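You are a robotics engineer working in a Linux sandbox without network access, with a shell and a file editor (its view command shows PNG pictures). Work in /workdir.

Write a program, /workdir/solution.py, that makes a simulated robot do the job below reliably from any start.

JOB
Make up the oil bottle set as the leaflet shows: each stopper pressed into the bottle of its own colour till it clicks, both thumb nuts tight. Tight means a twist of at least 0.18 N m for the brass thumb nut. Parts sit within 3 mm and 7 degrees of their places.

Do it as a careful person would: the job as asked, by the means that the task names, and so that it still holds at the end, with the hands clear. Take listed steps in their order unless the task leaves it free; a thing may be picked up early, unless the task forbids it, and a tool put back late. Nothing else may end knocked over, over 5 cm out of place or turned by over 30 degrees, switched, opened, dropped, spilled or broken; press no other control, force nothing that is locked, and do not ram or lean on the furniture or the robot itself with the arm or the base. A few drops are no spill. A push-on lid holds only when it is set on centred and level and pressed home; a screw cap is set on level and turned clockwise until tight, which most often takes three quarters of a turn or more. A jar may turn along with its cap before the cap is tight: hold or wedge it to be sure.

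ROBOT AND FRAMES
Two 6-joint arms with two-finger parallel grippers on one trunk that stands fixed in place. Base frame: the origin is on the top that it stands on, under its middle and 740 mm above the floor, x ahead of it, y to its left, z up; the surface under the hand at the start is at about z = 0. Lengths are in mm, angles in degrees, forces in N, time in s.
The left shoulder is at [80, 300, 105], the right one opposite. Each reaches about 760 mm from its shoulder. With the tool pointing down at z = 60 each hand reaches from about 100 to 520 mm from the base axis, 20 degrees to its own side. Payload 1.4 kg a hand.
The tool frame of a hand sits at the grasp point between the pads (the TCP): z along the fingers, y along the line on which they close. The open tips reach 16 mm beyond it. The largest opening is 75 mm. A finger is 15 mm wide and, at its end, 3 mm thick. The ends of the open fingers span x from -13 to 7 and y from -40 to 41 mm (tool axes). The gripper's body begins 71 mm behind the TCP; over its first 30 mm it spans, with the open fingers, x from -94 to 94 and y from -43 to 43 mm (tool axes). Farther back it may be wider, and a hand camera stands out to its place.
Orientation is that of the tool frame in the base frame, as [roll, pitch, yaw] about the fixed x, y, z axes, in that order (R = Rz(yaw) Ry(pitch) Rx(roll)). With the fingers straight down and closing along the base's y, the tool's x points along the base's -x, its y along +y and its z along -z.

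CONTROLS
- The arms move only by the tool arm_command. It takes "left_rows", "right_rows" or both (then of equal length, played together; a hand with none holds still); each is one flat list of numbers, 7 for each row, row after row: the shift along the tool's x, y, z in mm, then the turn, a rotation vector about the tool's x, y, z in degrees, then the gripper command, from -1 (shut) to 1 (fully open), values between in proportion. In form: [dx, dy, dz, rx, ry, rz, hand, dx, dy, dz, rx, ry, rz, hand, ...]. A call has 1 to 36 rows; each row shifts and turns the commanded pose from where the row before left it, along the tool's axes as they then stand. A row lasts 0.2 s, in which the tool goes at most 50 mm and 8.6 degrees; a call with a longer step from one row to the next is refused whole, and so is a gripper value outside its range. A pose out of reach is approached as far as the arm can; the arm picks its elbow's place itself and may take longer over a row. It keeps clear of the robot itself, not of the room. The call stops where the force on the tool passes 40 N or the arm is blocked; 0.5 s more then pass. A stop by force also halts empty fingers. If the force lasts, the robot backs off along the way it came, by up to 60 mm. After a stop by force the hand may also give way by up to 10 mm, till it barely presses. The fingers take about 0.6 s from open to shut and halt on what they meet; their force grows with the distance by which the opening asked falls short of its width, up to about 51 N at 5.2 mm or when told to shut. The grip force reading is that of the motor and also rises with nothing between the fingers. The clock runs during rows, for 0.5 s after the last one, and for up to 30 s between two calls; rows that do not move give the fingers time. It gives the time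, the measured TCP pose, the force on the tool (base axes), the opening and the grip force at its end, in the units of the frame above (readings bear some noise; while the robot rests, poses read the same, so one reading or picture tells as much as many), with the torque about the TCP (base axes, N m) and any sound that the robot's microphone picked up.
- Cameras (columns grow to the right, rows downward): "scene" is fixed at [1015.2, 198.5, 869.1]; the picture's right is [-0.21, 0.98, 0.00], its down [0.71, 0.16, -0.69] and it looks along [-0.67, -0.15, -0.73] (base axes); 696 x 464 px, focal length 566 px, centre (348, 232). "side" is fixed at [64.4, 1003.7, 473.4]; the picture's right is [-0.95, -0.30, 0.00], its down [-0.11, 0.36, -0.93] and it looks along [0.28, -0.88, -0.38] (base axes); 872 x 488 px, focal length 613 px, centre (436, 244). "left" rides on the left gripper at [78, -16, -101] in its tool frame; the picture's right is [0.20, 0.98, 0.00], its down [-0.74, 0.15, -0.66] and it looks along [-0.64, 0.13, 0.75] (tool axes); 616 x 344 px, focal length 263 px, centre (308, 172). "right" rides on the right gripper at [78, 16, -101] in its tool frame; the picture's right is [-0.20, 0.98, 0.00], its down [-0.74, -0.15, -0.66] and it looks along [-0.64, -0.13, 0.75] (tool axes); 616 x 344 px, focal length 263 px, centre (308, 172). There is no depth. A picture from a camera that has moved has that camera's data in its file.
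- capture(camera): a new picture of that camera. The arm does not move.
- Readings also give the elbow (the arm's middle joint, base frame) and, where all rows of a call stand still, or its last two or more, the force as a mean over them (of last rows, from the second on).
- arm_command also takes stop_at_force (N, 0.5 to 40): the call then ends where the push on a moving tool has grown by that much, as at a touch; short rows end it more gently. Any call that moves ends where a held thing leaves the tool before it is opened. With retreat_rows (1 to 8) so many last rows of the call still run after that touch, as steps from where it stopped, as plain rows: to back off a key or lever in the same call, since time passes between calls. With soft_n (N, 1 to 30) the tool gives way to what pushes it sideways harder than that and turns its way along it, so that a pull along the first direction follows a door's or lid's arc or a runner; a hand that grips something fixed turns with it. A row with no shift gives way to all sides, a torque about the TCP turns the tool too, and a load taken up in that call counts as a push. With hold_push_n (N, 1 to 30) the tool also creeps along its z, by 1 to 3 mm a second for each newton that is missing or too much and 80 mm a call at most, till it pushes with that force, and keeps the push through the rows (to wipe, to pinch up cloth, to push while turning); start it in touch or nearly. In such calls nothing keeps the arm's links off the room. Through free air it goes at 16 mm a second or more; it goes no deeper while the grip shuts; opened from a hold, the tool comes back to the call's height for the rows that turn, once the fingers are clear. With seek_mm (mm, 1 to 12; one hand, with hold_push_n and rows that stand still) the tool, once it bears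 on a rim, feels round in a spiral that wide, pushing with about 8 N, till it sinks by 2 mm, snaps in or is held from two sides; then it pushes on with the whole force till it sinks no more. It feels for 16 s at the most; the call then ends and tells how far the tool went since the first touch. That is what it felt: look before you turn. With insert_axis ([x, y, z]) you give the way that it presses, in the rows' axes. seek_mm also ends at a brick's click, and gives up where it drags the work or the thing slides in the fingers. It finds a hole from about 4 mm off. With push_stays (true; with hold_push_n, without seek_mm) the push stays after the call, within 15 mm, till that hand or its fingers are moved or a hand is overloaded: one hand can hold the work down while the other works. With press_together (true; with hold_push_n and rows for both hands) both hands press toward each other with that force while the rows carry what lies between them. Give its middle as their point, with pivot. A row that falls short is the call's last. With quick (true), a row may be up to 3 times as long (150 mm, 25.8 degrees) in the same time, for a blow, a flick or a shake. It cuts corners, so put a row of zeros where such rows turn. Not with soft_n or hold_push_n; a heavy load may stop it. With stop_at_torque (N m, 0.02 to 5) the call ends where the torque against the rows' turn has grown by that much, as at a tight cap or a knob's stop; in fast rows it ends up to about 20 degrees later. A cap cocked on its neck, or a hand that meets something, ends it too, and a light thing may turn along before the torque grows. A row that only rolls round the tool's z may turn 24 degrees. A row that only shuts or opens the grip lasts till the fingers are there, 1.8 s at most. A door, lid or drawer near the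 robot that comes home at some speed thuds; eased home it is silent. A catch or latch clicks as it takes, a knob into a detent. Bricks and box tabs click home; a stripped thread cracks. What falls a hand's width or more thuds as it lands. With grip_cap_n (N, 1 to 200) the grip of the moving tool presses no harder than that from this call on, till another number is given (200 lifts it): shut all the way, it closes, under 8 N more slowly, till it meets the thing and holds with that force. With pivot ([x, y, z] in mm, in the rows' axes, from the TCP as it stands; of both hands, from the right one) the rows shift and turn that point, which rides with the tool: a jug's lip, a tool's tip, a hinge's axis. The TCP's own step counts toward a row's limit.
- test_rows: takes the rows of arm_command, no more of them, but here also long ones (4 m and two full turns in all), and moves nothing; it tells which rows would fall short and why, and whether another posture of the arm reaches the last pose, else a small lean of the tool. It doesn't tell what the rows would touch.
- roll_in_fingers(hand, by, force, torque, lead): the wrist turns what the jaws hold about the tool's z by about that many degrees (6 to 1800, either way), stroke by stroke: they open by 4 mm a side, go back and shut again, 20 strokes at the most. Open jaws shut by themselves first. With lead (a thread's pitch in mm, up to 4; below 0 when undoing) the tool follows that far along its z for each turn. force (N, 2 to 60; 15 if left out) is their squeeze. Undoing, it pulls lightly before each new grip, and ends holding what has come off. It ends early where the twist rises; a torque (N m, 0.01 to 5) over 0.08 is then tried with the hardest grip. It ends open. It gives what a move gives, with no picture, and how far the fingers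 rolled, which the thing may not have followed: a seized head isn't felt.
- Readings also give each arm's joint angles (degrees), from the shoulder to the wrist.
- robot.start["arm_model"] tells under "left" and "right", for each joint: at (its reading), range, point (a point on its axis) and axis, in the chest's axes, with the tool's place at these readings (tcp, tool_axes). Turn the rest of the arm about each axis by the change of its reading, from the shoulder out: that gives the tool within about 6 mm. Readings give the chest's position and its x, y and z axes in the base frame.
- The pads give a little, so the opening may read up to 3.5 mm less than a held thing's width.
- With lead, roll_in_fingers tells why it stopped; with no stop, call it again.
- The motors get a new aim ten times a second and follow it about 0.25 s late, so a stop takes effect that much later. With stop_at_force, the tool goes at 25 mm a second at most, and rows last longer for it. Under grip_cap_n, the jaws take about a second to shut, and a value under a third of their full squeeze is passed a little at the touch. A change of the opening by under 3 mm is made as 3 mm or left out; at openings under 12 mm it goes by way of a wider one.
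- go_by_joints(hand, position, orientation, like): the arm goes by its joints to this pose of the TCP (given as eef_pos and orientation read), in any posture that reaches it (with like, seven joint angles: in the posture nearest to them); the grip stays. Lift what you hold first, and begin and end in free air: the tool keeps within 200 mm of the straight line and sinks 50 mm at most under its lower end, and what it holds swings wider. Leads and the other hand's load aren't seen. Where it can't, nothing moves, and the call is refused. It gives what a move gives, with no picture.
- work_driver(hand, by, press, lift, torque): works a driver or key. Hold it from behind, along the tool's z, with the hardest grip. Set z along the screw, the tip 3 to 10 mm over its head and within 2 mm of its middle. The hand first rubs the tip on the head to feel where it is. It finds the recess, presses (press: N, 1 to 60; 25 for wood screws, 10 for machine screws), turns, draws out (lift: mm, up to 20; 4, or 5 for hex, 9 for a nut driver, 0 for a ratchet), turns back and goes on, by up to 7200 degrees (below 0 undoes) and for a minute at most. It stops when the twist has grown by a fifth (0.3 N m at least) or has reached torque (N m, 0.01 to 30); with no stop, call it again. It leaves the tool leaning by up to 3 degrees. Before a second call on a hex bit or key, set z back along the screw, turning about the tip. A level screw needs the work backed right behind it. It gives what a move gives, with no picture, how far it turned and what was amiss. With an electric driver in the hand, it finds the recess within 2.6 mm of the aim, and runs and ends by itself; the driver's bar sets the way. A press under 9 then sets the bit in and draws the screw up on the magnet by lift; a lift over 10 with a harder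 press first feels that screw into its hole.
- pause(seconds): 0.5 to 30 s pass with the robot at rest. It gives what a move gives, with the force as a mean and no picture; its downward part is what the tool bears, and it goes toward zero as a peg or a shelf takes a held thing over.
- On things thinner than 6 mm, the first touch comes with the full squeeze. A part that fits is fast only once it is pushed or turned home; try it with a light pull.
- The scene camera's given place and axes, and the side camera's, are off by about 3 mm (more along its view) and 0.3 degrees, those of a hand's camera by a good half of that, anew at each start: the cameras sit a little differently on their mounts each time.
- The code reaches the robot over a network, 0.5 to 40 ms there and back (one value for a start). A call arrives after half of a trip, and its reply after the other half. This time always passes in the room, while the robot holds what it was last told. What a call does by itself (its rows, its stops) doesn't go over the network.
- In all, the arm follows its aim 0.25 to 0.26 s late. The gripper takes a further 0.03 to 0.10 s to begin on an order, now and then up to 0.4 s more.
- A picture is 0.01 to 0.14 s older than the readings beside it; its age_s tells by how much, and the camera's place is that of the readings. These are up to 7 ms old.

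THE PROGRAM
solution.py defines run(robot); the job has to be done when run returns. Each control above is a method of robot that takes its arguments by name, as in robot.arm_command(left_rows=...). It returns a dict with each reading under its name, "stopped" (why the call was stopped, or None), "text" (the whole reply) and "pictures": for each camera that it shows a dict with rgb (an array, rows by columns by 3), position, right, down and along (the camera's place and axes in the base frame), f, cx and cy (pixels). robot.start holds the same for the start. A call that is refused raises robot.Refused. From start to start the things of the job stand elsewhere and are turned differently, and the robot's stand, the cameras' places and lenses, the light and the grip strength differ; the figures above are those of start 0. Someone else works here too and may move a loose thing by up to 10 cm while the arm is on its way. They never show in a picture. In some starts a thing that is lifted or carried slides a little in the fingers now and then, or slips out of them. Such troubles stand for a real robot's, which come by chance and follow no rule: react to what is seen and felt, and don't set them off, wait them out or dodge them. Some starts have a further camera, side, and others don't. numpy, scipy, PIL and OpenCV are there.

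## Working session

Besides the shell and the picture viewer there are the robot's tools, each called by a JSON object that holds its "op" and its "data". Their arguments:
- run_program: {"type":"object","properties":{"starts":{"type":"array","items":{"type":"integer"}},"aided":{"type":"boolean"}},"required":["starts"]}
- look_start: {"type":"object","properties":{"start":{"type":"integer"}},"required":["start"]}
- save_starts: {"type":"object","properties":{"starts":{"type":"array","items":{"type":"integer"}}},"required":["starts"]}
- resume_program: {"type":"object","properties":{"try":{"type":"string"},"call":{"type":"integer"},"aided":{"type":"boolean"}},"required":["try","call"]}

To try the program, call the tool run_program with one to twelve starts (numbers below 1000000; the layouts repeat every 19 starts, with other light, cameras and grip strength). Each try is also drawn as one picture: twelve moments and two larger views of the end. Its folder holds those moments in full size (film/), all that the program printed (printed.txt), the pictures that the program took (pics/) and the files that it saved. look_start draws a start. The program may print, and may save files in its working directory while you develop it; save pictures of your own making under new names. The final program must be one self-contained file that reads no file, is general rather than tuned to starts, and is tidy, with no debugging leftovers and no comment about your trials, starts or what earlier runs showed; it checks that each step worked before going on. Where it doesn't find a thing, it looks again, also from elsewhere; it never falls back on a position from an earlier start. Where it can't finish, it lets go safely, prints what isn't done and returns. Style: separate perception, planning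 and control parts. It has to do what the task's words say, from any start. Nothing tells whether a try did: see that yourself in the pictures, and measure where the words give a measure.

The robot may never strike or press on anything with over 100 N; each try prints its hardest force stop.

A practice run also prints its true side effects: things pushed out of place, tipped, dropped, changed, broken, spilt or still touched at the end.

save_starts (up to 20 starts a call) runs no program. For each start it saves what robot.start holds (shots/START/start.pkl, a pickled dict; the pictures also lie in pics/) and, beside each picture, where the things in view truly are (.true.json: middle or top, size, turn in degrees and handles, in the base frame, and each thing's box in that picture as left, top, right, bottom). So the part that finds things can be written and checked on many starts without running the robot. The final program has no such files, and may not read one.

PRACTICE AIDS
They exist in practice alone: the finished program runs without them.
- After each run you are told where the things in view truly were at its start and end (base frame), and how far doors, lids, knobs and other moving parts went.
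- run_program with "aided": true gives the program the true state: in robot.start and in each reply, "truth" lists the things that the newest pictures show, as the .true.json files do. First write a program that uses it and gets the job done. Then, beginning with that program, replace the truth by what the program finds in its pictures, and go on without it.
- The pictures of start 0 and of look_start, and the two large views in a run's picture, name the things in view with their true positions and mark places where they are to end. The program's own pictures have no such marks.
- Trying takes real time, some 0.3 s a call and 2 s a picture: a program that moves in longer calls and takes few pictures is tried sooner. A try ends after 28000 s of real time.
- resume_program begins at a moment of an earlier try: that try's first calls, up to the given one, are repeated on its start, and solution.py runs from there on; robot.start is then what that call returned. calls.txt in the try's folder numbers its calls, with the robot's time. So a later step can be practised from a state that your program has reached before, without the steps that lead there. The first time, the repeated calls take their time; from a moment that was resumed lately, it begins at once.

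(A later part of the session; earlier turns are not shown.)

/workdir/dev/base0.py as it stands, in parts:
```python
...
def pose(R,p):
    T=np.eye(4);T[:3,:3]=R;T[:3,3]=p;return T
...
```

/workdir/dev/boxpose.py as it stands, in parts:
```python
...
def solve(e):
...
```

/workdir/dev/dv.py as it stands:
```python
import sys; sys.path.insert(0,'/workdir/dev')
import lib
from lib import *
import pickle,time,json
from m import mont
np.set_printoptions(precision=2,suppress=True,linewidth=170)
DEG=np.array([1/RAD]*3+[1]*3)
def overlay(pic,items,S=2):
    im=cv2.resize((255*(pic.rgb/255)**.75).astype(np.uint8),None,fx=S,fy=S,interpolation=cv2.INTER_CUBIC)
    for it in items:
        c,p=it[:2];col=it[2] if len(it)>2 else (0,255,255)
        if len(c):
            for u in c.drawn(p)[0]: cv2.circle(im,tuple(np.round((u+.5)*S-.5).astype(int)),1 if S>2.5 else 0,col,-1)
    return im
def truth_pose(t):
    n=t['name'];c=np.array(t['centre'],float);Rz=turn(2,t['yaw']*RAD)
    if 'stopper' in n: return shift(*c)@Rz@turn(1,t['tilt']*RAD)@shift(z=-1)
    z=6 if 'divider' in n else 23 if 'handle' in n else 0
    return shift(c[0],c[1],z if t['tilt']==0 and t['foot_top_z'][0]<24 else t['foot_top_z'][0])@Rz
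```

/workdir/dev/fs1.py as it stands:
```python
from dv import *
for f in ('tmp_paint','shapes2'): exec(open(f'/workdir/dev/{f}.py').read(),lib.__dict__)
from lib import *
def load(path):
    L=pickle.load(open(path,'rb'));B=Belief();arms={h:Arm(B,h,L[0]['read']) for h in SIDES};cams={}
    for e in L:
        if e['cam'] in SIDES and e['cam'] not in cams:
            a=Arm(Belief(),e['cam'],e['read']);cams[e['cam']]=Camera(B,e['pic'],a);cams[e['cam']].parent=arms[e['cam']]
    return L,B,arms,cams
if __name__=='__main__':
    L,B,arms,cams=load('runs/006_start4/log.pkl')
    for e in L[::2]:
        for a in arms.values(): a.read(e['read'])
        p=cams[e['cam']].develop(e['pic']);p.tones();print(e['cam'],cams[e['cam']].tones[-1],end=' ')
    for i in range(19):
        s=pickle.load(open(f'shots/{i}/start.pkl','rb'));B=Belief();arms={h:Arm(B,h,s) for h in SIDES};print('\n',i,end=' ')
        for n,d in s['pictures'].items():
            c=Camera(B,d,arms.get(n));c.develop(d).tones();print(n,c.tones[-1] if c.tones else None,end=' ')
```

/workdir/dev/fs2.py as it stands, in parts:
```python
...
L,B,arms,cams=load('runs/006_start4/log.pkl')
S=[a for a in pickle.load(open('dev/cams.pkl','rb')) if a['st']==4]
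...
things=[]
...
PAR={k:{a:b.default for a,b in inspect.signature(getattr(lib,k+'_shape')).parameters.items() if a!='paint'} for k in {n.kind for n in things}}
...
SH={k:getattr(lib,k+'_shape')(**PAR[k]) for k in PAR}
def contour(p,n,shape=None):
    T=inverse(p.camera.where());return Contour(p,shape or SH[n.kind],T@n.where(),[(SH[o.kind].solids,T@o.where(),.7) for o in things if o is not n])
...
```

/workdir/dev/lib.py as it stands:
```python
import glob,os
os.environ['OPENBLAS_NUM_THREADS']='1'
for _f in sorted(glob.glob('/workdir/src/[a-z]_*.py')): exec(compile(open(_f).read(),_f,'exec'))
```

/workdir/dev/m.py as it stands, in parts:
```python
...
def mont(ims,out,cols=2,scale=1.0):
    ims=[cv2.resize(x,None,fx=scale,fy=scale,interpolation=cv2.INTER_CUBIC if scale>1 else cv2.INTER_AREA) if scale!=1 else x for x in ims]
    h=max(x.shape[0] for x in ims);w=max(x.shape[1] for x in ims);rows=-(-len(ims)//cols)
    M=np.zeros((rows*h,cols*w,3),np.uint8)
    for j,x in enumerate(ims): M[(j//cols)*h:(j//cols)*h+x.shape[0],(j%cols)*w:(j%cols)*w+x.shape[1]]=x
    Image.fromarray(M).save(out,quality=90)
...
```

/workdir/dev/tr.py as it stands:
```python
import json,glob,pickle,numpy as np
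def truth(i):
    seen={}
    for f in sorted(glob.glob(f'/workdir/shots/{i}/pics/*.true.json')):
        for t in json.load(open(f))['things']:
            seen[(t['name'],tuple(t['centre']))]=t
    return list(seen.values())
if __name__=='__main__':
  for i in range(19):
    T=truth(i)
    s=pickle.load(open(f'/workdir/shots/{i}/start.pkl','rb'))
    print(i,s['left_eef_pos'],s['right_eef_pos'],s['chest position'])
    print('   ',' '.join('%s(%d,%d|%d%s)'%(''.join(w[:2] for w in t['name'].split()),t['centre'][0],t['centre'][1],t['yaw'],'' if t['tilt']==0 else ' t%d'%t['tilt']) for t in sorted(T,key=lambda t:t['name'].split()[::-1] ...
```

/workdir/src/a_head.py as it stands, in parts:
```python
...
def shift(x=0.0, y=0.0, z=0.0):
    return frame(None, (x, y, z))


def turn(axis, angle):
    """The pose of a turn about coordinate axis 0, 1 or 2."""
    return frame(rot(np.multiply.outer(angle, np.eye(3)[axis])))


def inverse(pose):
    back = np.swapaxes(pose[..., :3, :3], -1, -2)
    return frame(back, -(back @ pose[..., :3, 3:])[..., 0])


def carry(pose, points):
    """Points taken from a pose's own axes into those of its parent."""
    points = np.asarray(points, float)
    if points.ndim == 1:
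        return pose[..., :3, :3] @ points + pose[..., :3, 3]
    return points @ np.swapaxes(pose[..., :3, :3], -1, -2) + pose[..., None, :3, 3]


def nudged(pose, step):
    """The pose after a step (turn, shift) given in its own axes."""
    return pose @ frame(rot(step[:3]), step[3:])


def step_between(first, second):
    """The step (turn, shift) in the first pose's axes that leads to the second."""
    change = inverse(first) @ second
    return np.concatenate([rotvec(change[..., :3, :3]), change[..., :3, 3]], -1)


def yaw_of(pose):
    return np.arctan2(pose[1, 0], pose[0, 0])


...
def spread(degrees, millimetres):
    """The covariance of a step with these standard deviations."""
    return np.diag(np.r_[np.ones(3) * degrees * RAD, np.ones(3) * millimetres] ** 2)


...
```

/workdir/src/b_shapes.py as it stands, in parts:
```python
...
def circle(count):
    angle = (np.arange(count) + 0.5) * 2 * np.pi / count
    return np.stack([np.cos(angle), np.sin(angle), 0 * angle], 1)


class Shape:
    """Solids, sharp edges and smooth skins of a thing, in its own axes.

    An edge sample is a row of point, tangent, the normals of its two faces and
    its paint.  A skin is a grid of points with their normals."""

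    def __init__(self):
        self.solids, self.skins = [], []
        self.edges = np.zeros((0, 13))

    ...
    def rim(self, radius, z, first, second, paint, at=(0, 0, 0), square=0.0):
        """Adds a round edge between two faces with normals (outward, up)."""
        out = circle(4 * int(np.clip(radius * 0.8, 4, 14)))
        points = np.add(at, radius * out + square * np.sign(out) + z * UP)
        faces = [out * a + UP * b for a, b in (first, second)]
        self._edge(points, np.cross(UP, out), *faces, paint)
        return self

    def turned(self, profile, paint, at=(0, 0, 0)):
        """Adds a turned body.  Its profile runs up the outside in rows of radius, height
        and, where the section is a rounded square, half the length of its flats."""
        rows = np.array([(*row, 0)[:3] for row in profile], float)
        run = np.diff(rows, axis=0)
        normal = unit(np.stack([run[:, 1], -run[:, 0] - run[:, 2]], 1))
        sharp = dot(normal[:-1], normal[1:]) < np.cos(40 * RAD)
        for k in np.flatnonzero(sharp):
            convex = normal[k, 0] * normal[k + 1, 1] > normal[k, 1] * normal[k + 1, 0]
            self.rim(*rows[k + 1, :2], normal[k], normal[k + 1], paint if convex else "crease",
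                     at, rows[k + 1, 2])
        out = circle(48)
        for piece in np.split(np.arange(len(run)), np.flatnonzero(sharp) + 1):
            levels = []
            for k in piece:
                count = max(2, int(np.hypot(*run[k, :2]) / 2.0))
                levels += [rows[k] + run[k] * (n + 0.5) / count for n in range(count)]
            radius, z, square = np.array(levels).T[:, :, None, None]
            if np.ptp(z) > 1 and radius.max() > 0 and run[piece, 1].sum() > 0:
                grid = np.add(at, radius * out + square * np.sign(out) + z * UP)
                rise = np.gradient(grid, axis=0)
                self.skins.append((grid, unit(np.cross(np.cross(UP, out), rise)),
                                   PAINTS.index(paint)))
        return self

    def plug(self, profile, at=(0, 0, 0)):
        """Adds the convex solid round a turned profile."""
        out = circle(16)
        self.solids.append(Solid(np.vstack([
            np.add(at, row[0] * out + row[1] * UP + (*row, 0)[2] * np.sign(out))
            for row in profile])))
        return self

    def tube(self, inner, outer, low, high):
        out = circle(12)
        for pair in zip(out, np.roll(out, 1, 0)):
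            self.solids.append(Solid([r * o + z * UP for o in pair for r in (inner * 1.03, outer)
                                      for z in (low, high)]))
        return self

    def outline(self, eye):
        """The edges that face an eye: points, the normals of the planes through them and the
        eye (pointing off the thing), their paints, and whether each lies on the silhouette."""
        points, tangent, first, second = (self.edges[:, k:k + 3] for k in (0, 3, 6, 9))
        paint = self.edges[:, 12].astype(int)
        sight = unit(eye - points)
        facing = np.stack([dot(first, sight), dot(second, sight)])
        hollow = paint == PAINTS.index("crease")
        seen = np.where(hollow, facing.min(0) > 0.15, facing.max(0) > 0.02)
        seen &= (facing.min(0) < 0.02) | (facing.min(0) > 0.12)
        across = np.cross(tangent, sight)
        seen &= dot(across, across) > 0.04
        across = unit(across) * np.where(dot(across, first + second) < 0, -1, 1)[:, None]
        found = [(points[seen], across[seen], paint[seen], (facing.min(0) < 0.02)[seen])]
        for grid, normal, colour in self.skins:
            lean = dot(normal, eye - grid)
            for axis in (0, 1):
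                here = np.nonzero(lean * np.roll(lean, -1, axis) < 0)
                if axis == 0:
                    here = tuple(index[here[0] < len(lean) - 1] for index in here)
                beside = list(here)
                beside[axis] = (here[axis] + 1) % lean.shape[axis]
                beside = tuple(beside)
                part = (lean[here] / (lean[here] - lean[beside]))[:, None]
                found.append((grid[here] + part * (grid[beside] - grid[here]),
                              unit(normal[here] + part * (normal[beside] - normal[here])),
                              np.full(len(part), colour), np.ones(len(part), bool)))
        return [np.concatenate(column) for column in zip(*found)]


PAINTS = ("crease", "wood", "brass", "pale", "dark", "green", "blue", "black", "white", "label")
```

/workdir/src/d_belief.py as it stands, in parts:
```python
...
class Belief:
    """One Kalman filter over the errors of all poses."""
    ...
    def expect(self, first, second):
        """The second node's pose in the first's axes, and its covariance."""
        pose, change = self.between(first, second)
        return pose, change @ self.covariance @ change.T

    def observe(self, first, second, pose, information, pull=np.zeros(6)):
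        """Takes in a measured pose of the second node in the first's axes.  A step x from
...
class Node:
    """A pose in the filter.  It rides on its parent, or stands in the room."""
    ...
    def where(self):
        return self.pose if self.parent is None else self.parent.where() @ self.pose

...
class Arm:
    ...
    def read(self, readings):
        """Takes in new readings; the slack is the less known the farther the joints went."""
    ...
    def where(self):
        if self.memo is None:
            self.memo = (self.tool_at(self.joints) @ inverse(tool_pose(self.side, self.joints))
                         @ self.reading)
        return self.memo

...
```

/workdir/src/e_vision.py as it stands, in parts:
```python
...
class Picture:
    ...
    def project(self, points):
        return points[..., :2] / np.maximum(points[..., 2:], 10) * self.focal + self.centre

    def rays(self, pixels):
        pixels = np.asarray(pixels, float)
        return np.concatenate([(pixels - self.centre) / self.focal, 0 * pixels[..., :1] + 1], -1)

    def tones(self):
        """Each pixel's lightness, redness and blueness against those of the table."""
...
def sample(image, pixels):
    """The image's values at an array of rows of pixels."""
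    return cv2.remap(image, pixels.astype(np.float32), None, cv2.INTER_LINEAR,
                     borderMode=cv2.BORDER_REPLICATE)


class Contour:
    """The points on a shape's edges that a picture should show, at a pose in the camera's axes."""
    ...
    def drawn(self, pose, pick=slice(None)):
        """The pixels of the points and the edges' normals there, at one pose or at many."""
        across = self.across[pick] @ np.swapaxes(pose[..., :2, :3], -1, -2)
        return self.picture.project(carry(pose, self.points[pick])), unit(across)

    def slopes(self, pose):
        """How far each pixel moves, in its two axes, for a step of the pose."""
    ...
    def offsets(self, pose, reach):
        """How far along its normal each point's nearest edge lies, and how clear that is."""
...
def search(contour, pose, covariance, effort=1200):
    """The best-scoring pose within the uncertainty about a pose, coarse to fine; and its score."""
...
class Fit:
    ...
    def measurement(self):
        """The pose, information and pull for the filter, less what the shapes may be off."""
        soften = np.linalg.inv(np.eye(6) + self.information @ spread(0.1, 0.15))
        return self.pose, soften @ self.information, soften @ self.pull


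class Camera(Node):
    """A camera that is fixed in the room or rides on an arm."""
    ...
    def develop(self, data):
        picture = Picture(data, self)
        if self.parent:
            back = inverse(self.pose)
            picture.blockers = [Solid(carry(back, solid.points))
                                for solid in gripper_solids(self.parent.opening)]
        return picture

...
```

View /workdir/v/a.jpg

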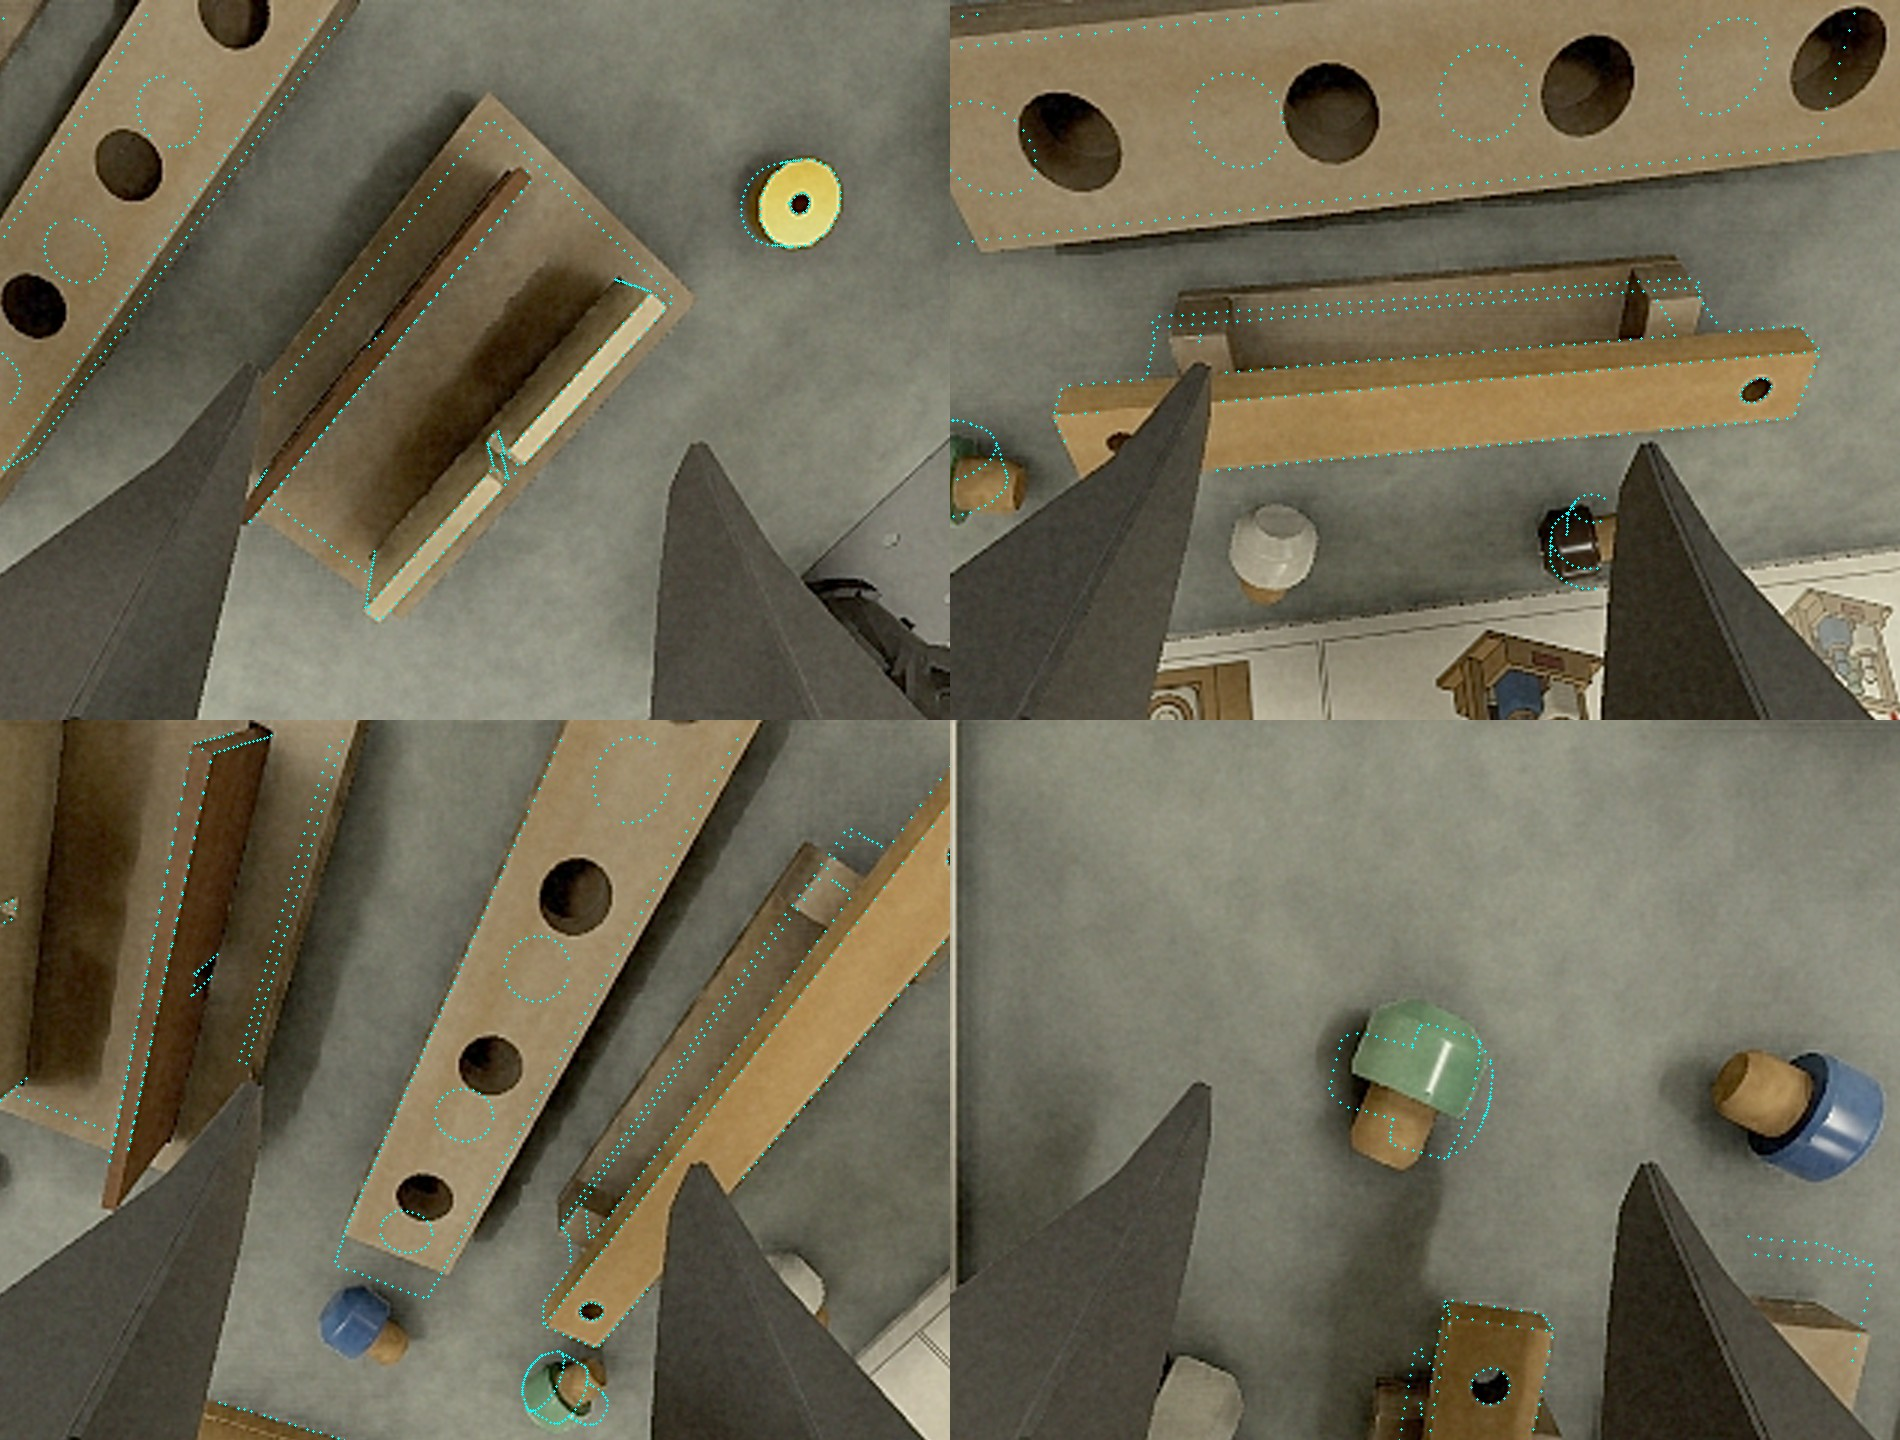

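```bash
cd /workdir; cat > dev/fs3.py <<'E'
from fs2 import *
from scipy.spatial import cKDTree
from scipy.linalg import block_diag
def run_pictures(idx,skip=()):
    out=[]
    for i in idx:
        e=L[i]
        for a in arms.values(): a.read(e['read'])
        p=cams[e['cam']].develop(e['pic'])
        for n in things:
            if n.kind in skip: continue
            c=contour(p,n)
            if len(c)>20:
                T,C=B.expect(p.camera,n);T2,s=search(c,T,C);f=Fit(c,T2,T,C)
                if f.matched>.55 and f.surprise<20: B.observe(p.camera,n,*f.measurement())
        p.maps={};p.cw=p.camera.where();p.i=i;out.append(p)
    return out
def cont(p,n,shape,T):
    V=inverse(p.cw);return Contour(p,shape,T,[(SH[o.kind].solids,V@o.where(),.7) for o in things if o is not n],most=2000)
def fit_shape(kind,pics,fixed=(),reaches=(8,6,4,3,2,2,2),loose=(.2,3),dist=330):
    fn=getattr(lib,kind+'_shape');names=[k for k in PAR[kind] if k not in fixed];ns=[n for n in things if n.kind==kind];m=len(names)
    for reach in reaches:
        sh=fn(**PAR[kind]);alts=[fn(**{**PAR[kind],k:PAR[kind][k]+.05}) for k in names]
        pr=spread((2,2,.01) if kind=='stopper' else (.01,.01,loose[0]),(loose[1],)*3 if kind=='stopper' else (loose[1],loose[1],.01))
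        A=block_diag(np.eye(m)/1.5**2,*[np.linalg.inv(pr)]*len(ns));b=np.zeros(len(A));q=[]
        for p in pics:
          for j,n in enumerate(ns):
            T=inverse(p.cw)@n.where()
            if np.linalg.norm(T[:3,3])>dist: continue
            c=cont(p,n,sh,T)
            if len(c)<30: continue
            Cn=spread(.15,.6)
            T1=Fit(c,T,T,Cn,(reach,)).pose if reach<=4 else T
            d,w=c.offsets(T1,reach);px,nr=c.drawn(T1);J=np.einsum('na,nai->ni',nr,c.slopes(T1));K=np.zeros((len(c),len(A)));K[:,m+6*j:m+6*j+6]=J
            eye=inverse(T)[:3,3]
            for k,al in enumerate(alts):
                P,ac=al.outline(eye)[:2];_,ix=cKDTree(np.c_[P,ac*8]).query(np.c_[c.points,c.across*8]);K[:,k]=np.clip(dot(p.project(carry(T1,P[ix]))-px,nr)/.05,-4,4)
            w=w/(1+(d/(.3*reach))**2)/(.3*reach)**2;q.append(np.mean((np.abs(d)<.7)&(w>0)));d=d+J@step_between(T,T1)
            Hc=(J.T*w)@J+np.linalg.inv(Cn);Bm=(J.T*w)@K;S=np.linalg.solve(Hc,Bm);A+=(K.T*w)@K-Bm.T@S;b+=(K.T*w)@d-S.T@((J.T*w)@d)
        x=np.linalg.solve(A,b)
        for k,v in zip(names,x): PAR[kind][k]=round(float(PAR[kind][k]+v),2)
        for j,n in enumerate(ns): n.pose=nudged(n.pose,x[m+6*j:m+6*j+6])
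    SH[kind]=fn(**PAR[kind]);print(kind,len(q),np.round(np.mean(q),2),PAR[kind])
def show(pics,n,r=60,S=4):
    out=[]
    for p in pics:
        T=inverse(p.cw)@n.where();c=cont(p,n,SH[n.kind],T)
        if len(c)<20: continue
        T=Fit(c,T,T,spread(.15,.6)).pose;u=c.drawn(T)[0].mean(0);im=np.pad(overlay(p,[(c,T)],S),((r*S,r*S),(r*S,r*S),(0,0)));u=(u*S).astype(int);out.append(im[u[1]:u[1]+2*r*S,u[0]:u[0]+2*r*S][::-1,::-1])
    return out
if __name__=='__main__':
    PAR['rack'].update(L=73,W=44);PAR['rest'].update(L=68,W=22,w=18,a=55,b=68);PAR['block'].update(W=20,H=26,L=102)
    for k in PAR: SH[k]=getattr(lib,k+'_shape')(**PAR[k])
    things[-1].pose=shift(363,347)@turn(2,-90*RAD)
    pics=run_pictures(range(len(L)),('rack','rest','block','stopper'))
    st=[n for n in things if n.kind=='stopper']
    def add_st(x,y):
        n=Node(B,None,shift(x,y,13.5),spread(.1,.1));n.kind='stopper';things.append(n);st.append(n)
    for u in ((435,130),):
        p=pics[24];r=p.cw[:3,:3]@p.rays(u);X=p.cw[:3,3]+r*(13.5-p.cw[2,3])/r[2];add_st(*X[:2])
    for n,ii in zip(st,(24,16,24)):
        p=pics[ii];best=(-9,)
        for yaw in range(0,360,20):
            W=shift(*n.pose[:2,3],13.7)@turn(2,yaw*RAD)@turn(1,93*RAD);T=inverse(p.cw)@W;c=Contour(p,SH['stopper'],T);T2,s=search(c,T,spread((8,1,.01),(.5,3,3)))
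            if s>best[0]: best=(s,p.cw@T2)
        n.pose=best[1];print(best[0],n.pose[:3,2:].T)
    for k,f in (('rack',()),('rest',('top',)),('block',())): fit_shape(k,pics,f,loose=(1,3))
    for k,f in (('pale',()),('dark',()),('handle',()),('nut',()),('collar',()),('bottle',()),('stopper',())): fit_shape(k,pics,f,(3,2,2,2,2),loose=(.2,.3) if k!='stopper' else (1,1),dist=260)
    json.dump(PAR,open('dev/par.json','w'))
    g=lambda k:[n for n in things if n.kind==k]
    for n in things[-4:-1]: print(n.kind,n.pose[:3,3],yaw_of(n.pose)/RAD)
    ims=show([pics[i] for i in (20,23)],g('nut')[1],40,4)+show([pics[i] for i in (20,23)],g('nut')[0],40,4)+show([pics[24]],st[0],40,4)+show([pics[24]],st[2],40,4)
    ims=ims[:4]+sum([show(pics[43:45],n,40,4) for n in g('collar')],[])[:2]
    ims+=sum([show([pics[i] for i in (30,31,33,35,39,41)],n,107,3) for n in g('bottle')[1:] ],[])[:0]
    mont(ims,'v/a.jpg',6,1)
    ims=show(pics[31:32],g('bottle')[1],80,3)+show([pics[33],pics[35]],g('bottle')[2],80,3)+show([pics[39]],g('bottle')[3],80,3)
    mont(ims,'v/b.jpg',4,1)
E
time python3 dev/fs3.py; python3 -c "
import cv2,numpy as np
a=cv2.imread('v/a.jpg');b=cv2.imread('v/b.jpg');w=max(a.shape[1],b.shape[1]);cv2.imwrite('v/a.jpg',np.vstack([np.pad(x,((0,0),(0,w-x.shape[1]),(0,0))) for x in (a,b)]))"
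```

```text
0.5539783034314913 [[ -0.27  -0.96  -0.07]
 [456.49 202.69  13.2 ]]
0.5245476500707477 [[  0.03  -1.    -0.07]
 [518.43 393.    14.29]]
0.7078235129218919 [[ -0.96   0.29  -0.04]
 [369.89 197.05  13.77]]
rack 23 0.97 {'L': 75.04, 'W': 45.0, 'H': 19.45}
rest 17 0.94 {'L': 66.72, 'W': 21.63, 'H': 4.11, 'a': 53.19, 'w': 21.82, 'top': 23, 'b': 66.72}
block 22 0.98 {'L': 105.01, 'W': 19.96, 'H': 23.63, 'hr': 9.47, 'p': 52.09}
pale 7 0.95 {'L': 61.4, 'T': 3.11, 'H': 56.21, 'sw': 2.65, 'sz': 27.4}
dark 12 0.97 {'L': 61.51, 'T': 2.03, 'H': 55.9, 'sw': 3.58, 'sz': 28.36}
handle 11 0.99 {'L': 96.18, 'W': 10.96, 'H': 11.57, 'hr': 3.97, 'hx': 82.28}
nut 5 0.82 {'ri': 3.16, 'ro': 12.66, 'H': 16.59}
collar 6 0.9 {'ri': 13.77, 'ro': 19.96, 'H': 10.75}
bottle 5 0.83 {'hw': 24.76, 'cr': 7.36, 'z1': 81.54, 'z2': 87.03, 'r2': 23.44, 'z3': 95.47, 'nr': 11.81, 'H': 127.9, 'mr': 8.5, 'z0': 2.66}
stopper 8 0.75 {'R': 13.08, 'z1': 12.9, 'r2': 9.14, 'z2': 16.73, 'r3': 7.77, 'H': 18.23, 'cr': 7.86, 'c1': -12.59, 'c2': 5.88, 'C': -15.9}
rack [255.08 315.26   0.  ] -90.00377417940057
rest [437.14 343.52  -0.  ] -92.60347873697481
block [365.25 350.27   0.  ] -90.02275151556711
real	0m13.616s
user	0m13.107s
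sys	0m0.552s
```

View /workdir/v/a.jpg

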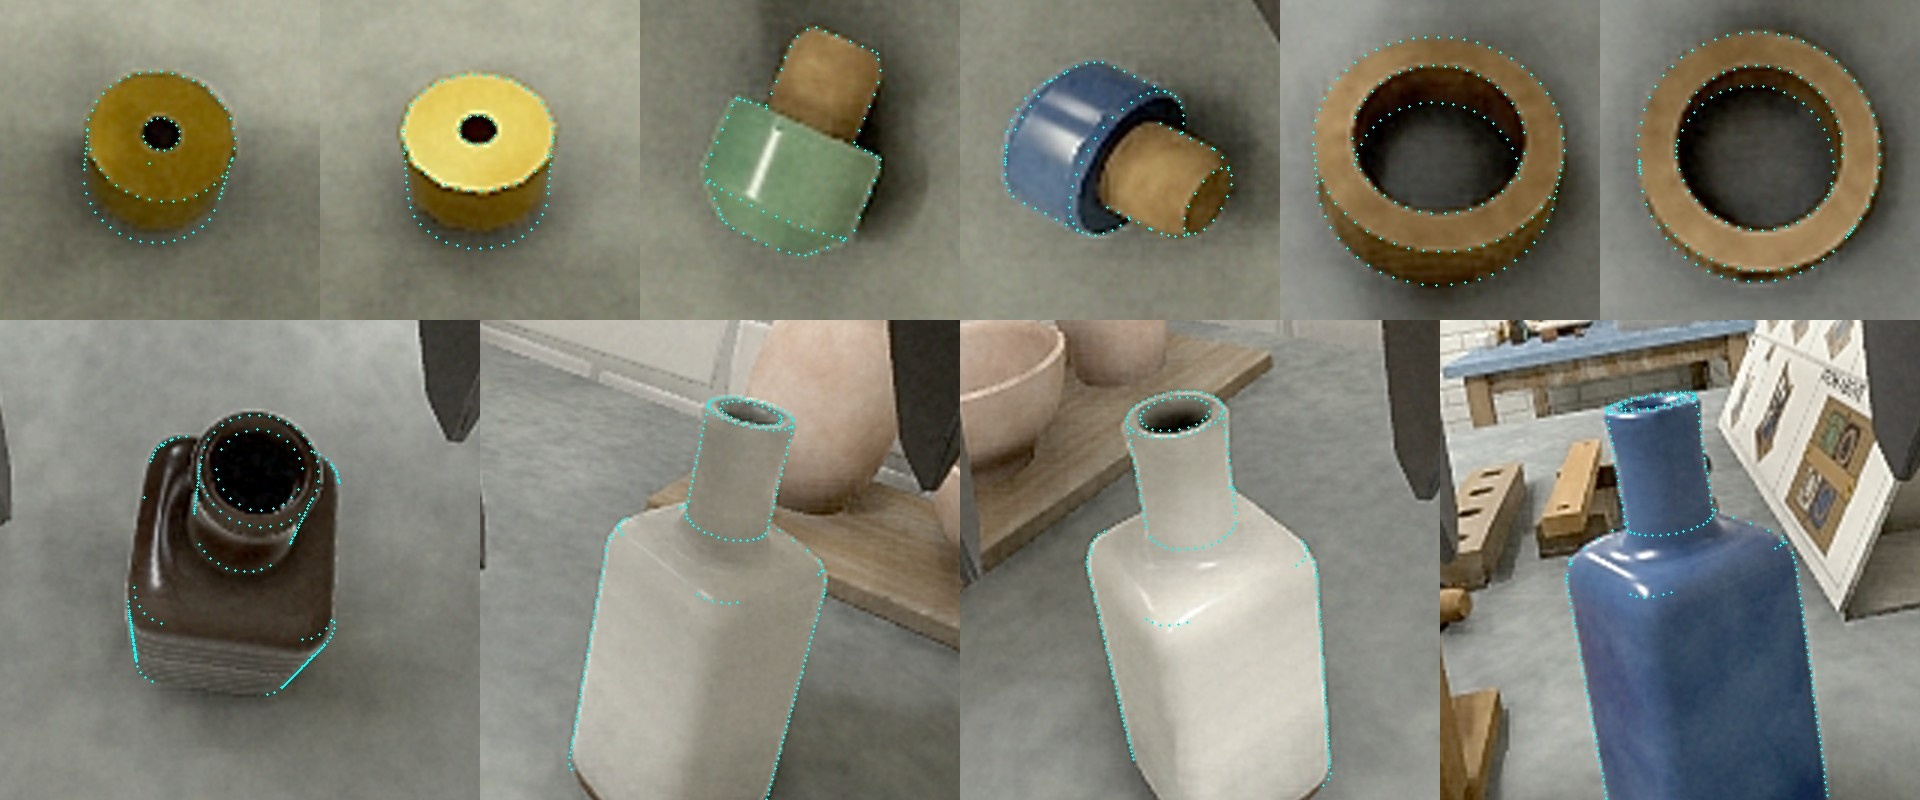

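```bash
cd /workdir; python3 - <<'E'
s=open('src/b_shapes.py').read()
s=s.replace('''class Shape:
    """Solids''','''def section(count, square):
    """Outward directions round a circle or a rounded square, and the square's own points."""
    out = circle(count)
    if not square:
        return out, 0 * out
    corner, flat = out[:count // 4:2], np.linspace(0.8, -0.8, 7)[:, None]
    out = np.vstack([corner, 0 * flat + (0, 1, 0)])
    flat = np.vstack([np.sign(corner), flat * (1, 0, 0) + (0, 1, 0)])
    return [np.vstack(carry(turn(2, np.arange(4) * np.pi / 2), part)) for part in (out, flat)]


def mirrored(low, high, axes=(0, 1)):
    signs = itertools.product(*[(1, -1) if k in axes else (1,) for k in range(3)])
    return [(np.multiply(low, sign), np.multiply(high, sign)) for sign in signs]


class Shape:
    """Solids''')
s=s.replace('''        out = circle(4 * int(np.clip(radius * 0.8, 4, 14)))
        points = np.add(at, radius * out + square * np.sign(out) + z * UP)
''','''        out, flat = section(4 * int(np.clip(radius * 0.8, 4, 14)), square)
        points = np.add(at, radius * out + square * flat + z * UP)
''')
s=s.replace('''        out = circle(48)
''','''        out, flat = section(48, rows[:, 2].any())
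''').replace("radius * out + square * np.sign(out) + z * UP)\n                rise","radius * out + square * flat + z * UP)\n                rise")
s=s.replace("sharp = dot(normal[:-1], normal[1:]) < np.cos(40 * RAD)","sharp = dot(normal[:-1], normal[1:]) < np.cos(48 * RAD)")
s=s.replace('''        return [np.concatenate(column) for column in zip(*found)]


PAINTS = ("crease", "wood", "brass", "pale", "dark", "green", "blue", "black", "white", "label")''','''        return [np.concatenate(column) for column in zip(*found)]


PAINTS = ("crease", "oak", "beech", "brass", "pale", "dark", "green", "blue", "black", "white")
STUDS = (-82, 82)


def caddy_shape():
    boxes = [((-94, -68, 0), (94, 68, 9)),
             *mirrored((2.6, 57, 1), (68, 68, 45)), *mirrored((-9, 62.6, 1), (9, 68, 45), [1]),
             *mirrored((57, 3.4, 1), (68, 68, 45)), *mirrored((62.6, -9, 1), (68, 9, 45), [0]),
             *mirrored((73.4, -10.5, 1), (90.8, 10.5, 184.2), [0])]
    shape, stud = Shape().boxes(boxes, "oak"), [(2.8, 184.2), (2.8, 209), (0, 209)]
    for x in STUDS:
        shape.turned(stud, "brass", (x, 0, 0)).plug(stud[:2], (x, 0, 0))
    return shape


def bottle_shape(paint):
    body = [(7.5, 2.5, 17.3), (7.5, 81, 17.3), (7.6, 85.5, 16.6), (8.5, 89, 13), (12, 94.5, 1.5)]
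    neck = [(11.8, 97), (11.8, 128), (8.5, 128), (8.5, 100)]
    return (Shape().turned([(0, 2.5, 17.3), *body, *neck], paint).plug(body)
            .tube(8.5, 11.8, 92, 128))


def ring_shape(inner, outer, low, high, paint):
    middle = (inner, (low + high) / 2)
    profile = [middle, (inner, low), (outer, low), (outer, high), (inner, high), middle]
    return Shape().turned(profile, paint).tube(inner, outer, low, high)


def stopper_shape(paint):
    head, cork = [(13.1, 0), (13.1, 12.8), (8.5, 17.6)], [(5.9, -16), (7.9, -12.6), (7.9, 0)]
    return (Shape().turned([(7.9, 0), *head, (0, 18)], paint).turned([(0, -16), *cork], "oak")
            .plug(head).plug(cork))


def divider_shape(half, slot, band, paint):
    return Shape().boxes([((-61.5, -half, band[0]), (61.5, half, band[1])),
                          *mirrored((slot, -half, 0), (61.5, half, 56), [0])], paint)


def bar_shape(size, holes, radius, paint):
    shape = Shape().boxes([(np.multiply(size, (-0.5, -0.5, 0)), np.multiply(size, (0.5, 0.5, 1)))],
                          paint)
    for x in holes:
        shape.rim(radius, size[2], (0, 1), (-1, 0), paint, (x, 0, 0))
    return shape


def rest_shape():
    return Shape().boxes([((-66.7, -21.7, 0), (66.7, 21.7, 4)),
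                          *mirrored((53.2, -21.7, 1), (66.7, 21.7, 23), [0])], "beech")
''')
open('src/b_shapes.py','w').write(s)
E
cat > dev/col1.py <<'E'
from fs1 import *
for f in ('b_shapes',): exec(open(f'/workdir/src/{f}.py').read(),lib.__dict__)
from lib import *
from tr import truth
COL=('green','blue','black','white')
SH={'caddy':caddy_shape(),'pale':divider_shape(3,2.6,(0,28),'pale'),'dark':divider_shape(2,3.6,(28,56),'dark'),'handle':bar_shape((192,22,12),STUDS,4,'oak'),'collar':ring_shape(13.8,19.9,0,11,'oak'),'nut':ring_shape(3.2,12.7,4,16,'brass'),'rack':bar_shape((150,90,20),(),0,'beech'),'rest':rest_shape()}
for c in COL: SH[c+' oil']=bottle_shape(c);SH[c+' stopper']=stopper_shape(c)
data={}
def gather(p,TT,tag):
    V=inverse(p.camera.where())
    for k,W in TT:
        if 'stopper' in k:
            best=(-9,)
            for yaw in range(0,360,30):
                T=V@shift(*W[:2,3],13.7)@turn(2,yaw*RAD)@turn(1,93*RAD);c=Contour(p,SH[k],T,[(SH[a].solids,V@b,1) for a,b in TT if b is not W])
                if len(c)<20 or c.share<.7: continue
                T2,s=search(c,T,spread((10,1,.01),(1,4,4)),300)
                if s>best[0]: best=(s,T2,c)
            if best[0]<.35: continue
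            _,T,c=best;f=Fit(c,T,T,spread(3,2))
        else:
            T=V@W;c=Contour(p,SH[k],T,[(SH[a].solids,V@b,1) for a,b in TT if b is not W])
            if len(c)<20: continue
            C=spread(.5,4 if tag=='s' else 1);f=Fit(c,search(c,T,C)[0],T,C)
        if f.matched<.7: continue
        px,nr=c.drawn(f.pose);t=sample(p.tones(),(px-1.8*nr)[None])[0]
        for pa in set(c.paints)-{0}:
            n=PAINTS[pa]+('' if k in('caddy','handle','rack','rest','nut','pale','dark') or 'oil' in k else ' '+k.split()[-1]);x=t[c.paints==pa];data.setdefault(n,[]).append(x[np.linspace(0,len(x)-1,25).astype(int)])
    t=p.tones();data.setdefault('zbg',[]).append(t.reshape(-1,3)[np.random.randint(0,t.size//3,100)])
def items(tr):
    TT=[([k for k in SH if k in t['name']][0],truth_pose(t)) for t in tr];d=dict(TT)
    if 'pale' in d and 'dark' in d: W=d['pale'].copy();W[:3,3]=(d['pale'][:3,3]+d['dark'][:3,3])/2*(1,1,0);TT.append(('rack',W))
    return TT
if __name__=='__main__':
  for i in range(19):
    s=pickle.load(open(f'shots/{i}/start.pkl','rb'));B=Belief()
    for n in ('scene','side'): gather(Camera(B,s['pictures'][n]).develop(s['pictures'][n]),items(truth(i)),'s')
  pickle.dump(data,open('dev/col.pkl','wb'))
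  im=np.full((3*330,5*380,3),255,np.uint8)
  for j,(n,x) in enumerate(sorted(data.items())):
    x=np.vstack(x);o=np.array([j%5*380,j//5*330]);cv2.putText(im,n,tuple(o+(5,15)),0,.55,(0,0,0),1)
    for v in np.arange(-.5,1.01,.5): cv2.line(im,tuple((o+(130+v*220,20)).astype(int)),tuple((o+(130+v*220,320)).astype(int)),(200,200,200) if v else (100,100,100))
    for v in np.arange(-1.5,.6,.5): cv2.line(im,tuple((o+(10,100-v*140)).astype(int)),tuple((o+(370,100-v*140)).astype(int)),(200,200,200) if v else (100,100,100))
    cm=cv2.applyColorMap(np.clip((x[:,0]+1.5)/2.2*255,0,255).astype(np.uint8)[None],cv2.COLORMAP_JET)[0]
    for t,c in zip(x,cm): cv2.circle(im,tuple((o+(130+t[1]*220,100-t[2]*140)).astype(int)),1,tuple(map(int,c)),-1)
    print(n,len(x)//25,np.percentile(x,[10,50,90],axis=0).T.ravel())
  cv2.imwrite('v/a.png',im)
E
time python3 dev/col1.py
```

```text
beech 31 [-1.48 -0.7  -0.15  0.12  0.18  0.3  -0.46 -0.24 -0.12]
black 30 [-2.15 -1.64 -0.76  0.04  0.17  0.37 -0.28 -0.1   0.02]
black stopper 31 [-2.18 -1.57 -0.6   0.09  0.24  0.35 -0.37 -0.19  0.02]
blue 21 [-1.37 -0.85 -0.3  -0.38 -0.2   0.02  0.07  0.34  0.47]
brass 96 [-1.14 -0.51  0.29  0.07  0.25  0.32 -1.26 -0.86 -0.28]
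dark 26 [-1.66 -1.05 -0.57  0.2   0.39  0.59 -0.66 -0.34 -0.14]
green 33 [-1.07 -0.54 -0.11 -0.3  -0.22 -0.11 -0.33 -0.22 -0.14]
green stopper 29 [-1.22 -0.56 -0.1  -0.29 -0.2   0.22 -0.42 -0.23 -0.11]
oak 56 [-0.95 -0.38 -0.01  0.21  0.27  0.36 -0.72 -0.42 -0.28]
oak collar 116 [-1.41 -0.54 -0.09  0.18  0.25  0.41 -0.63 -0.33 -0.19]
oak stopper 61 [-1.19 -0.4  -0.06 -0.18  0.23  0.32 -0.55 -0.32 -0.1 ]
pale 30 [-0.64  0.1   0.35  0.08  0.11  0.19 -0.33 -0.17 -0.1 ]
white 32 [-0.59 -0.06  0.3   0.03  0.05  0.08 -0.11 -0.04 -0.01]
white stopper 2 [-0.66 -0.03  0.14  0.05  0.06  0.29 -0.43 -0.05 -0.04]
zbg 152 [-0.69  0.05  0.35 -0.02  0.03  0.11 -0.15 -0.01  0.02]
real	0m14.204s
user	0m13.933s
sys	0m0.252s
```

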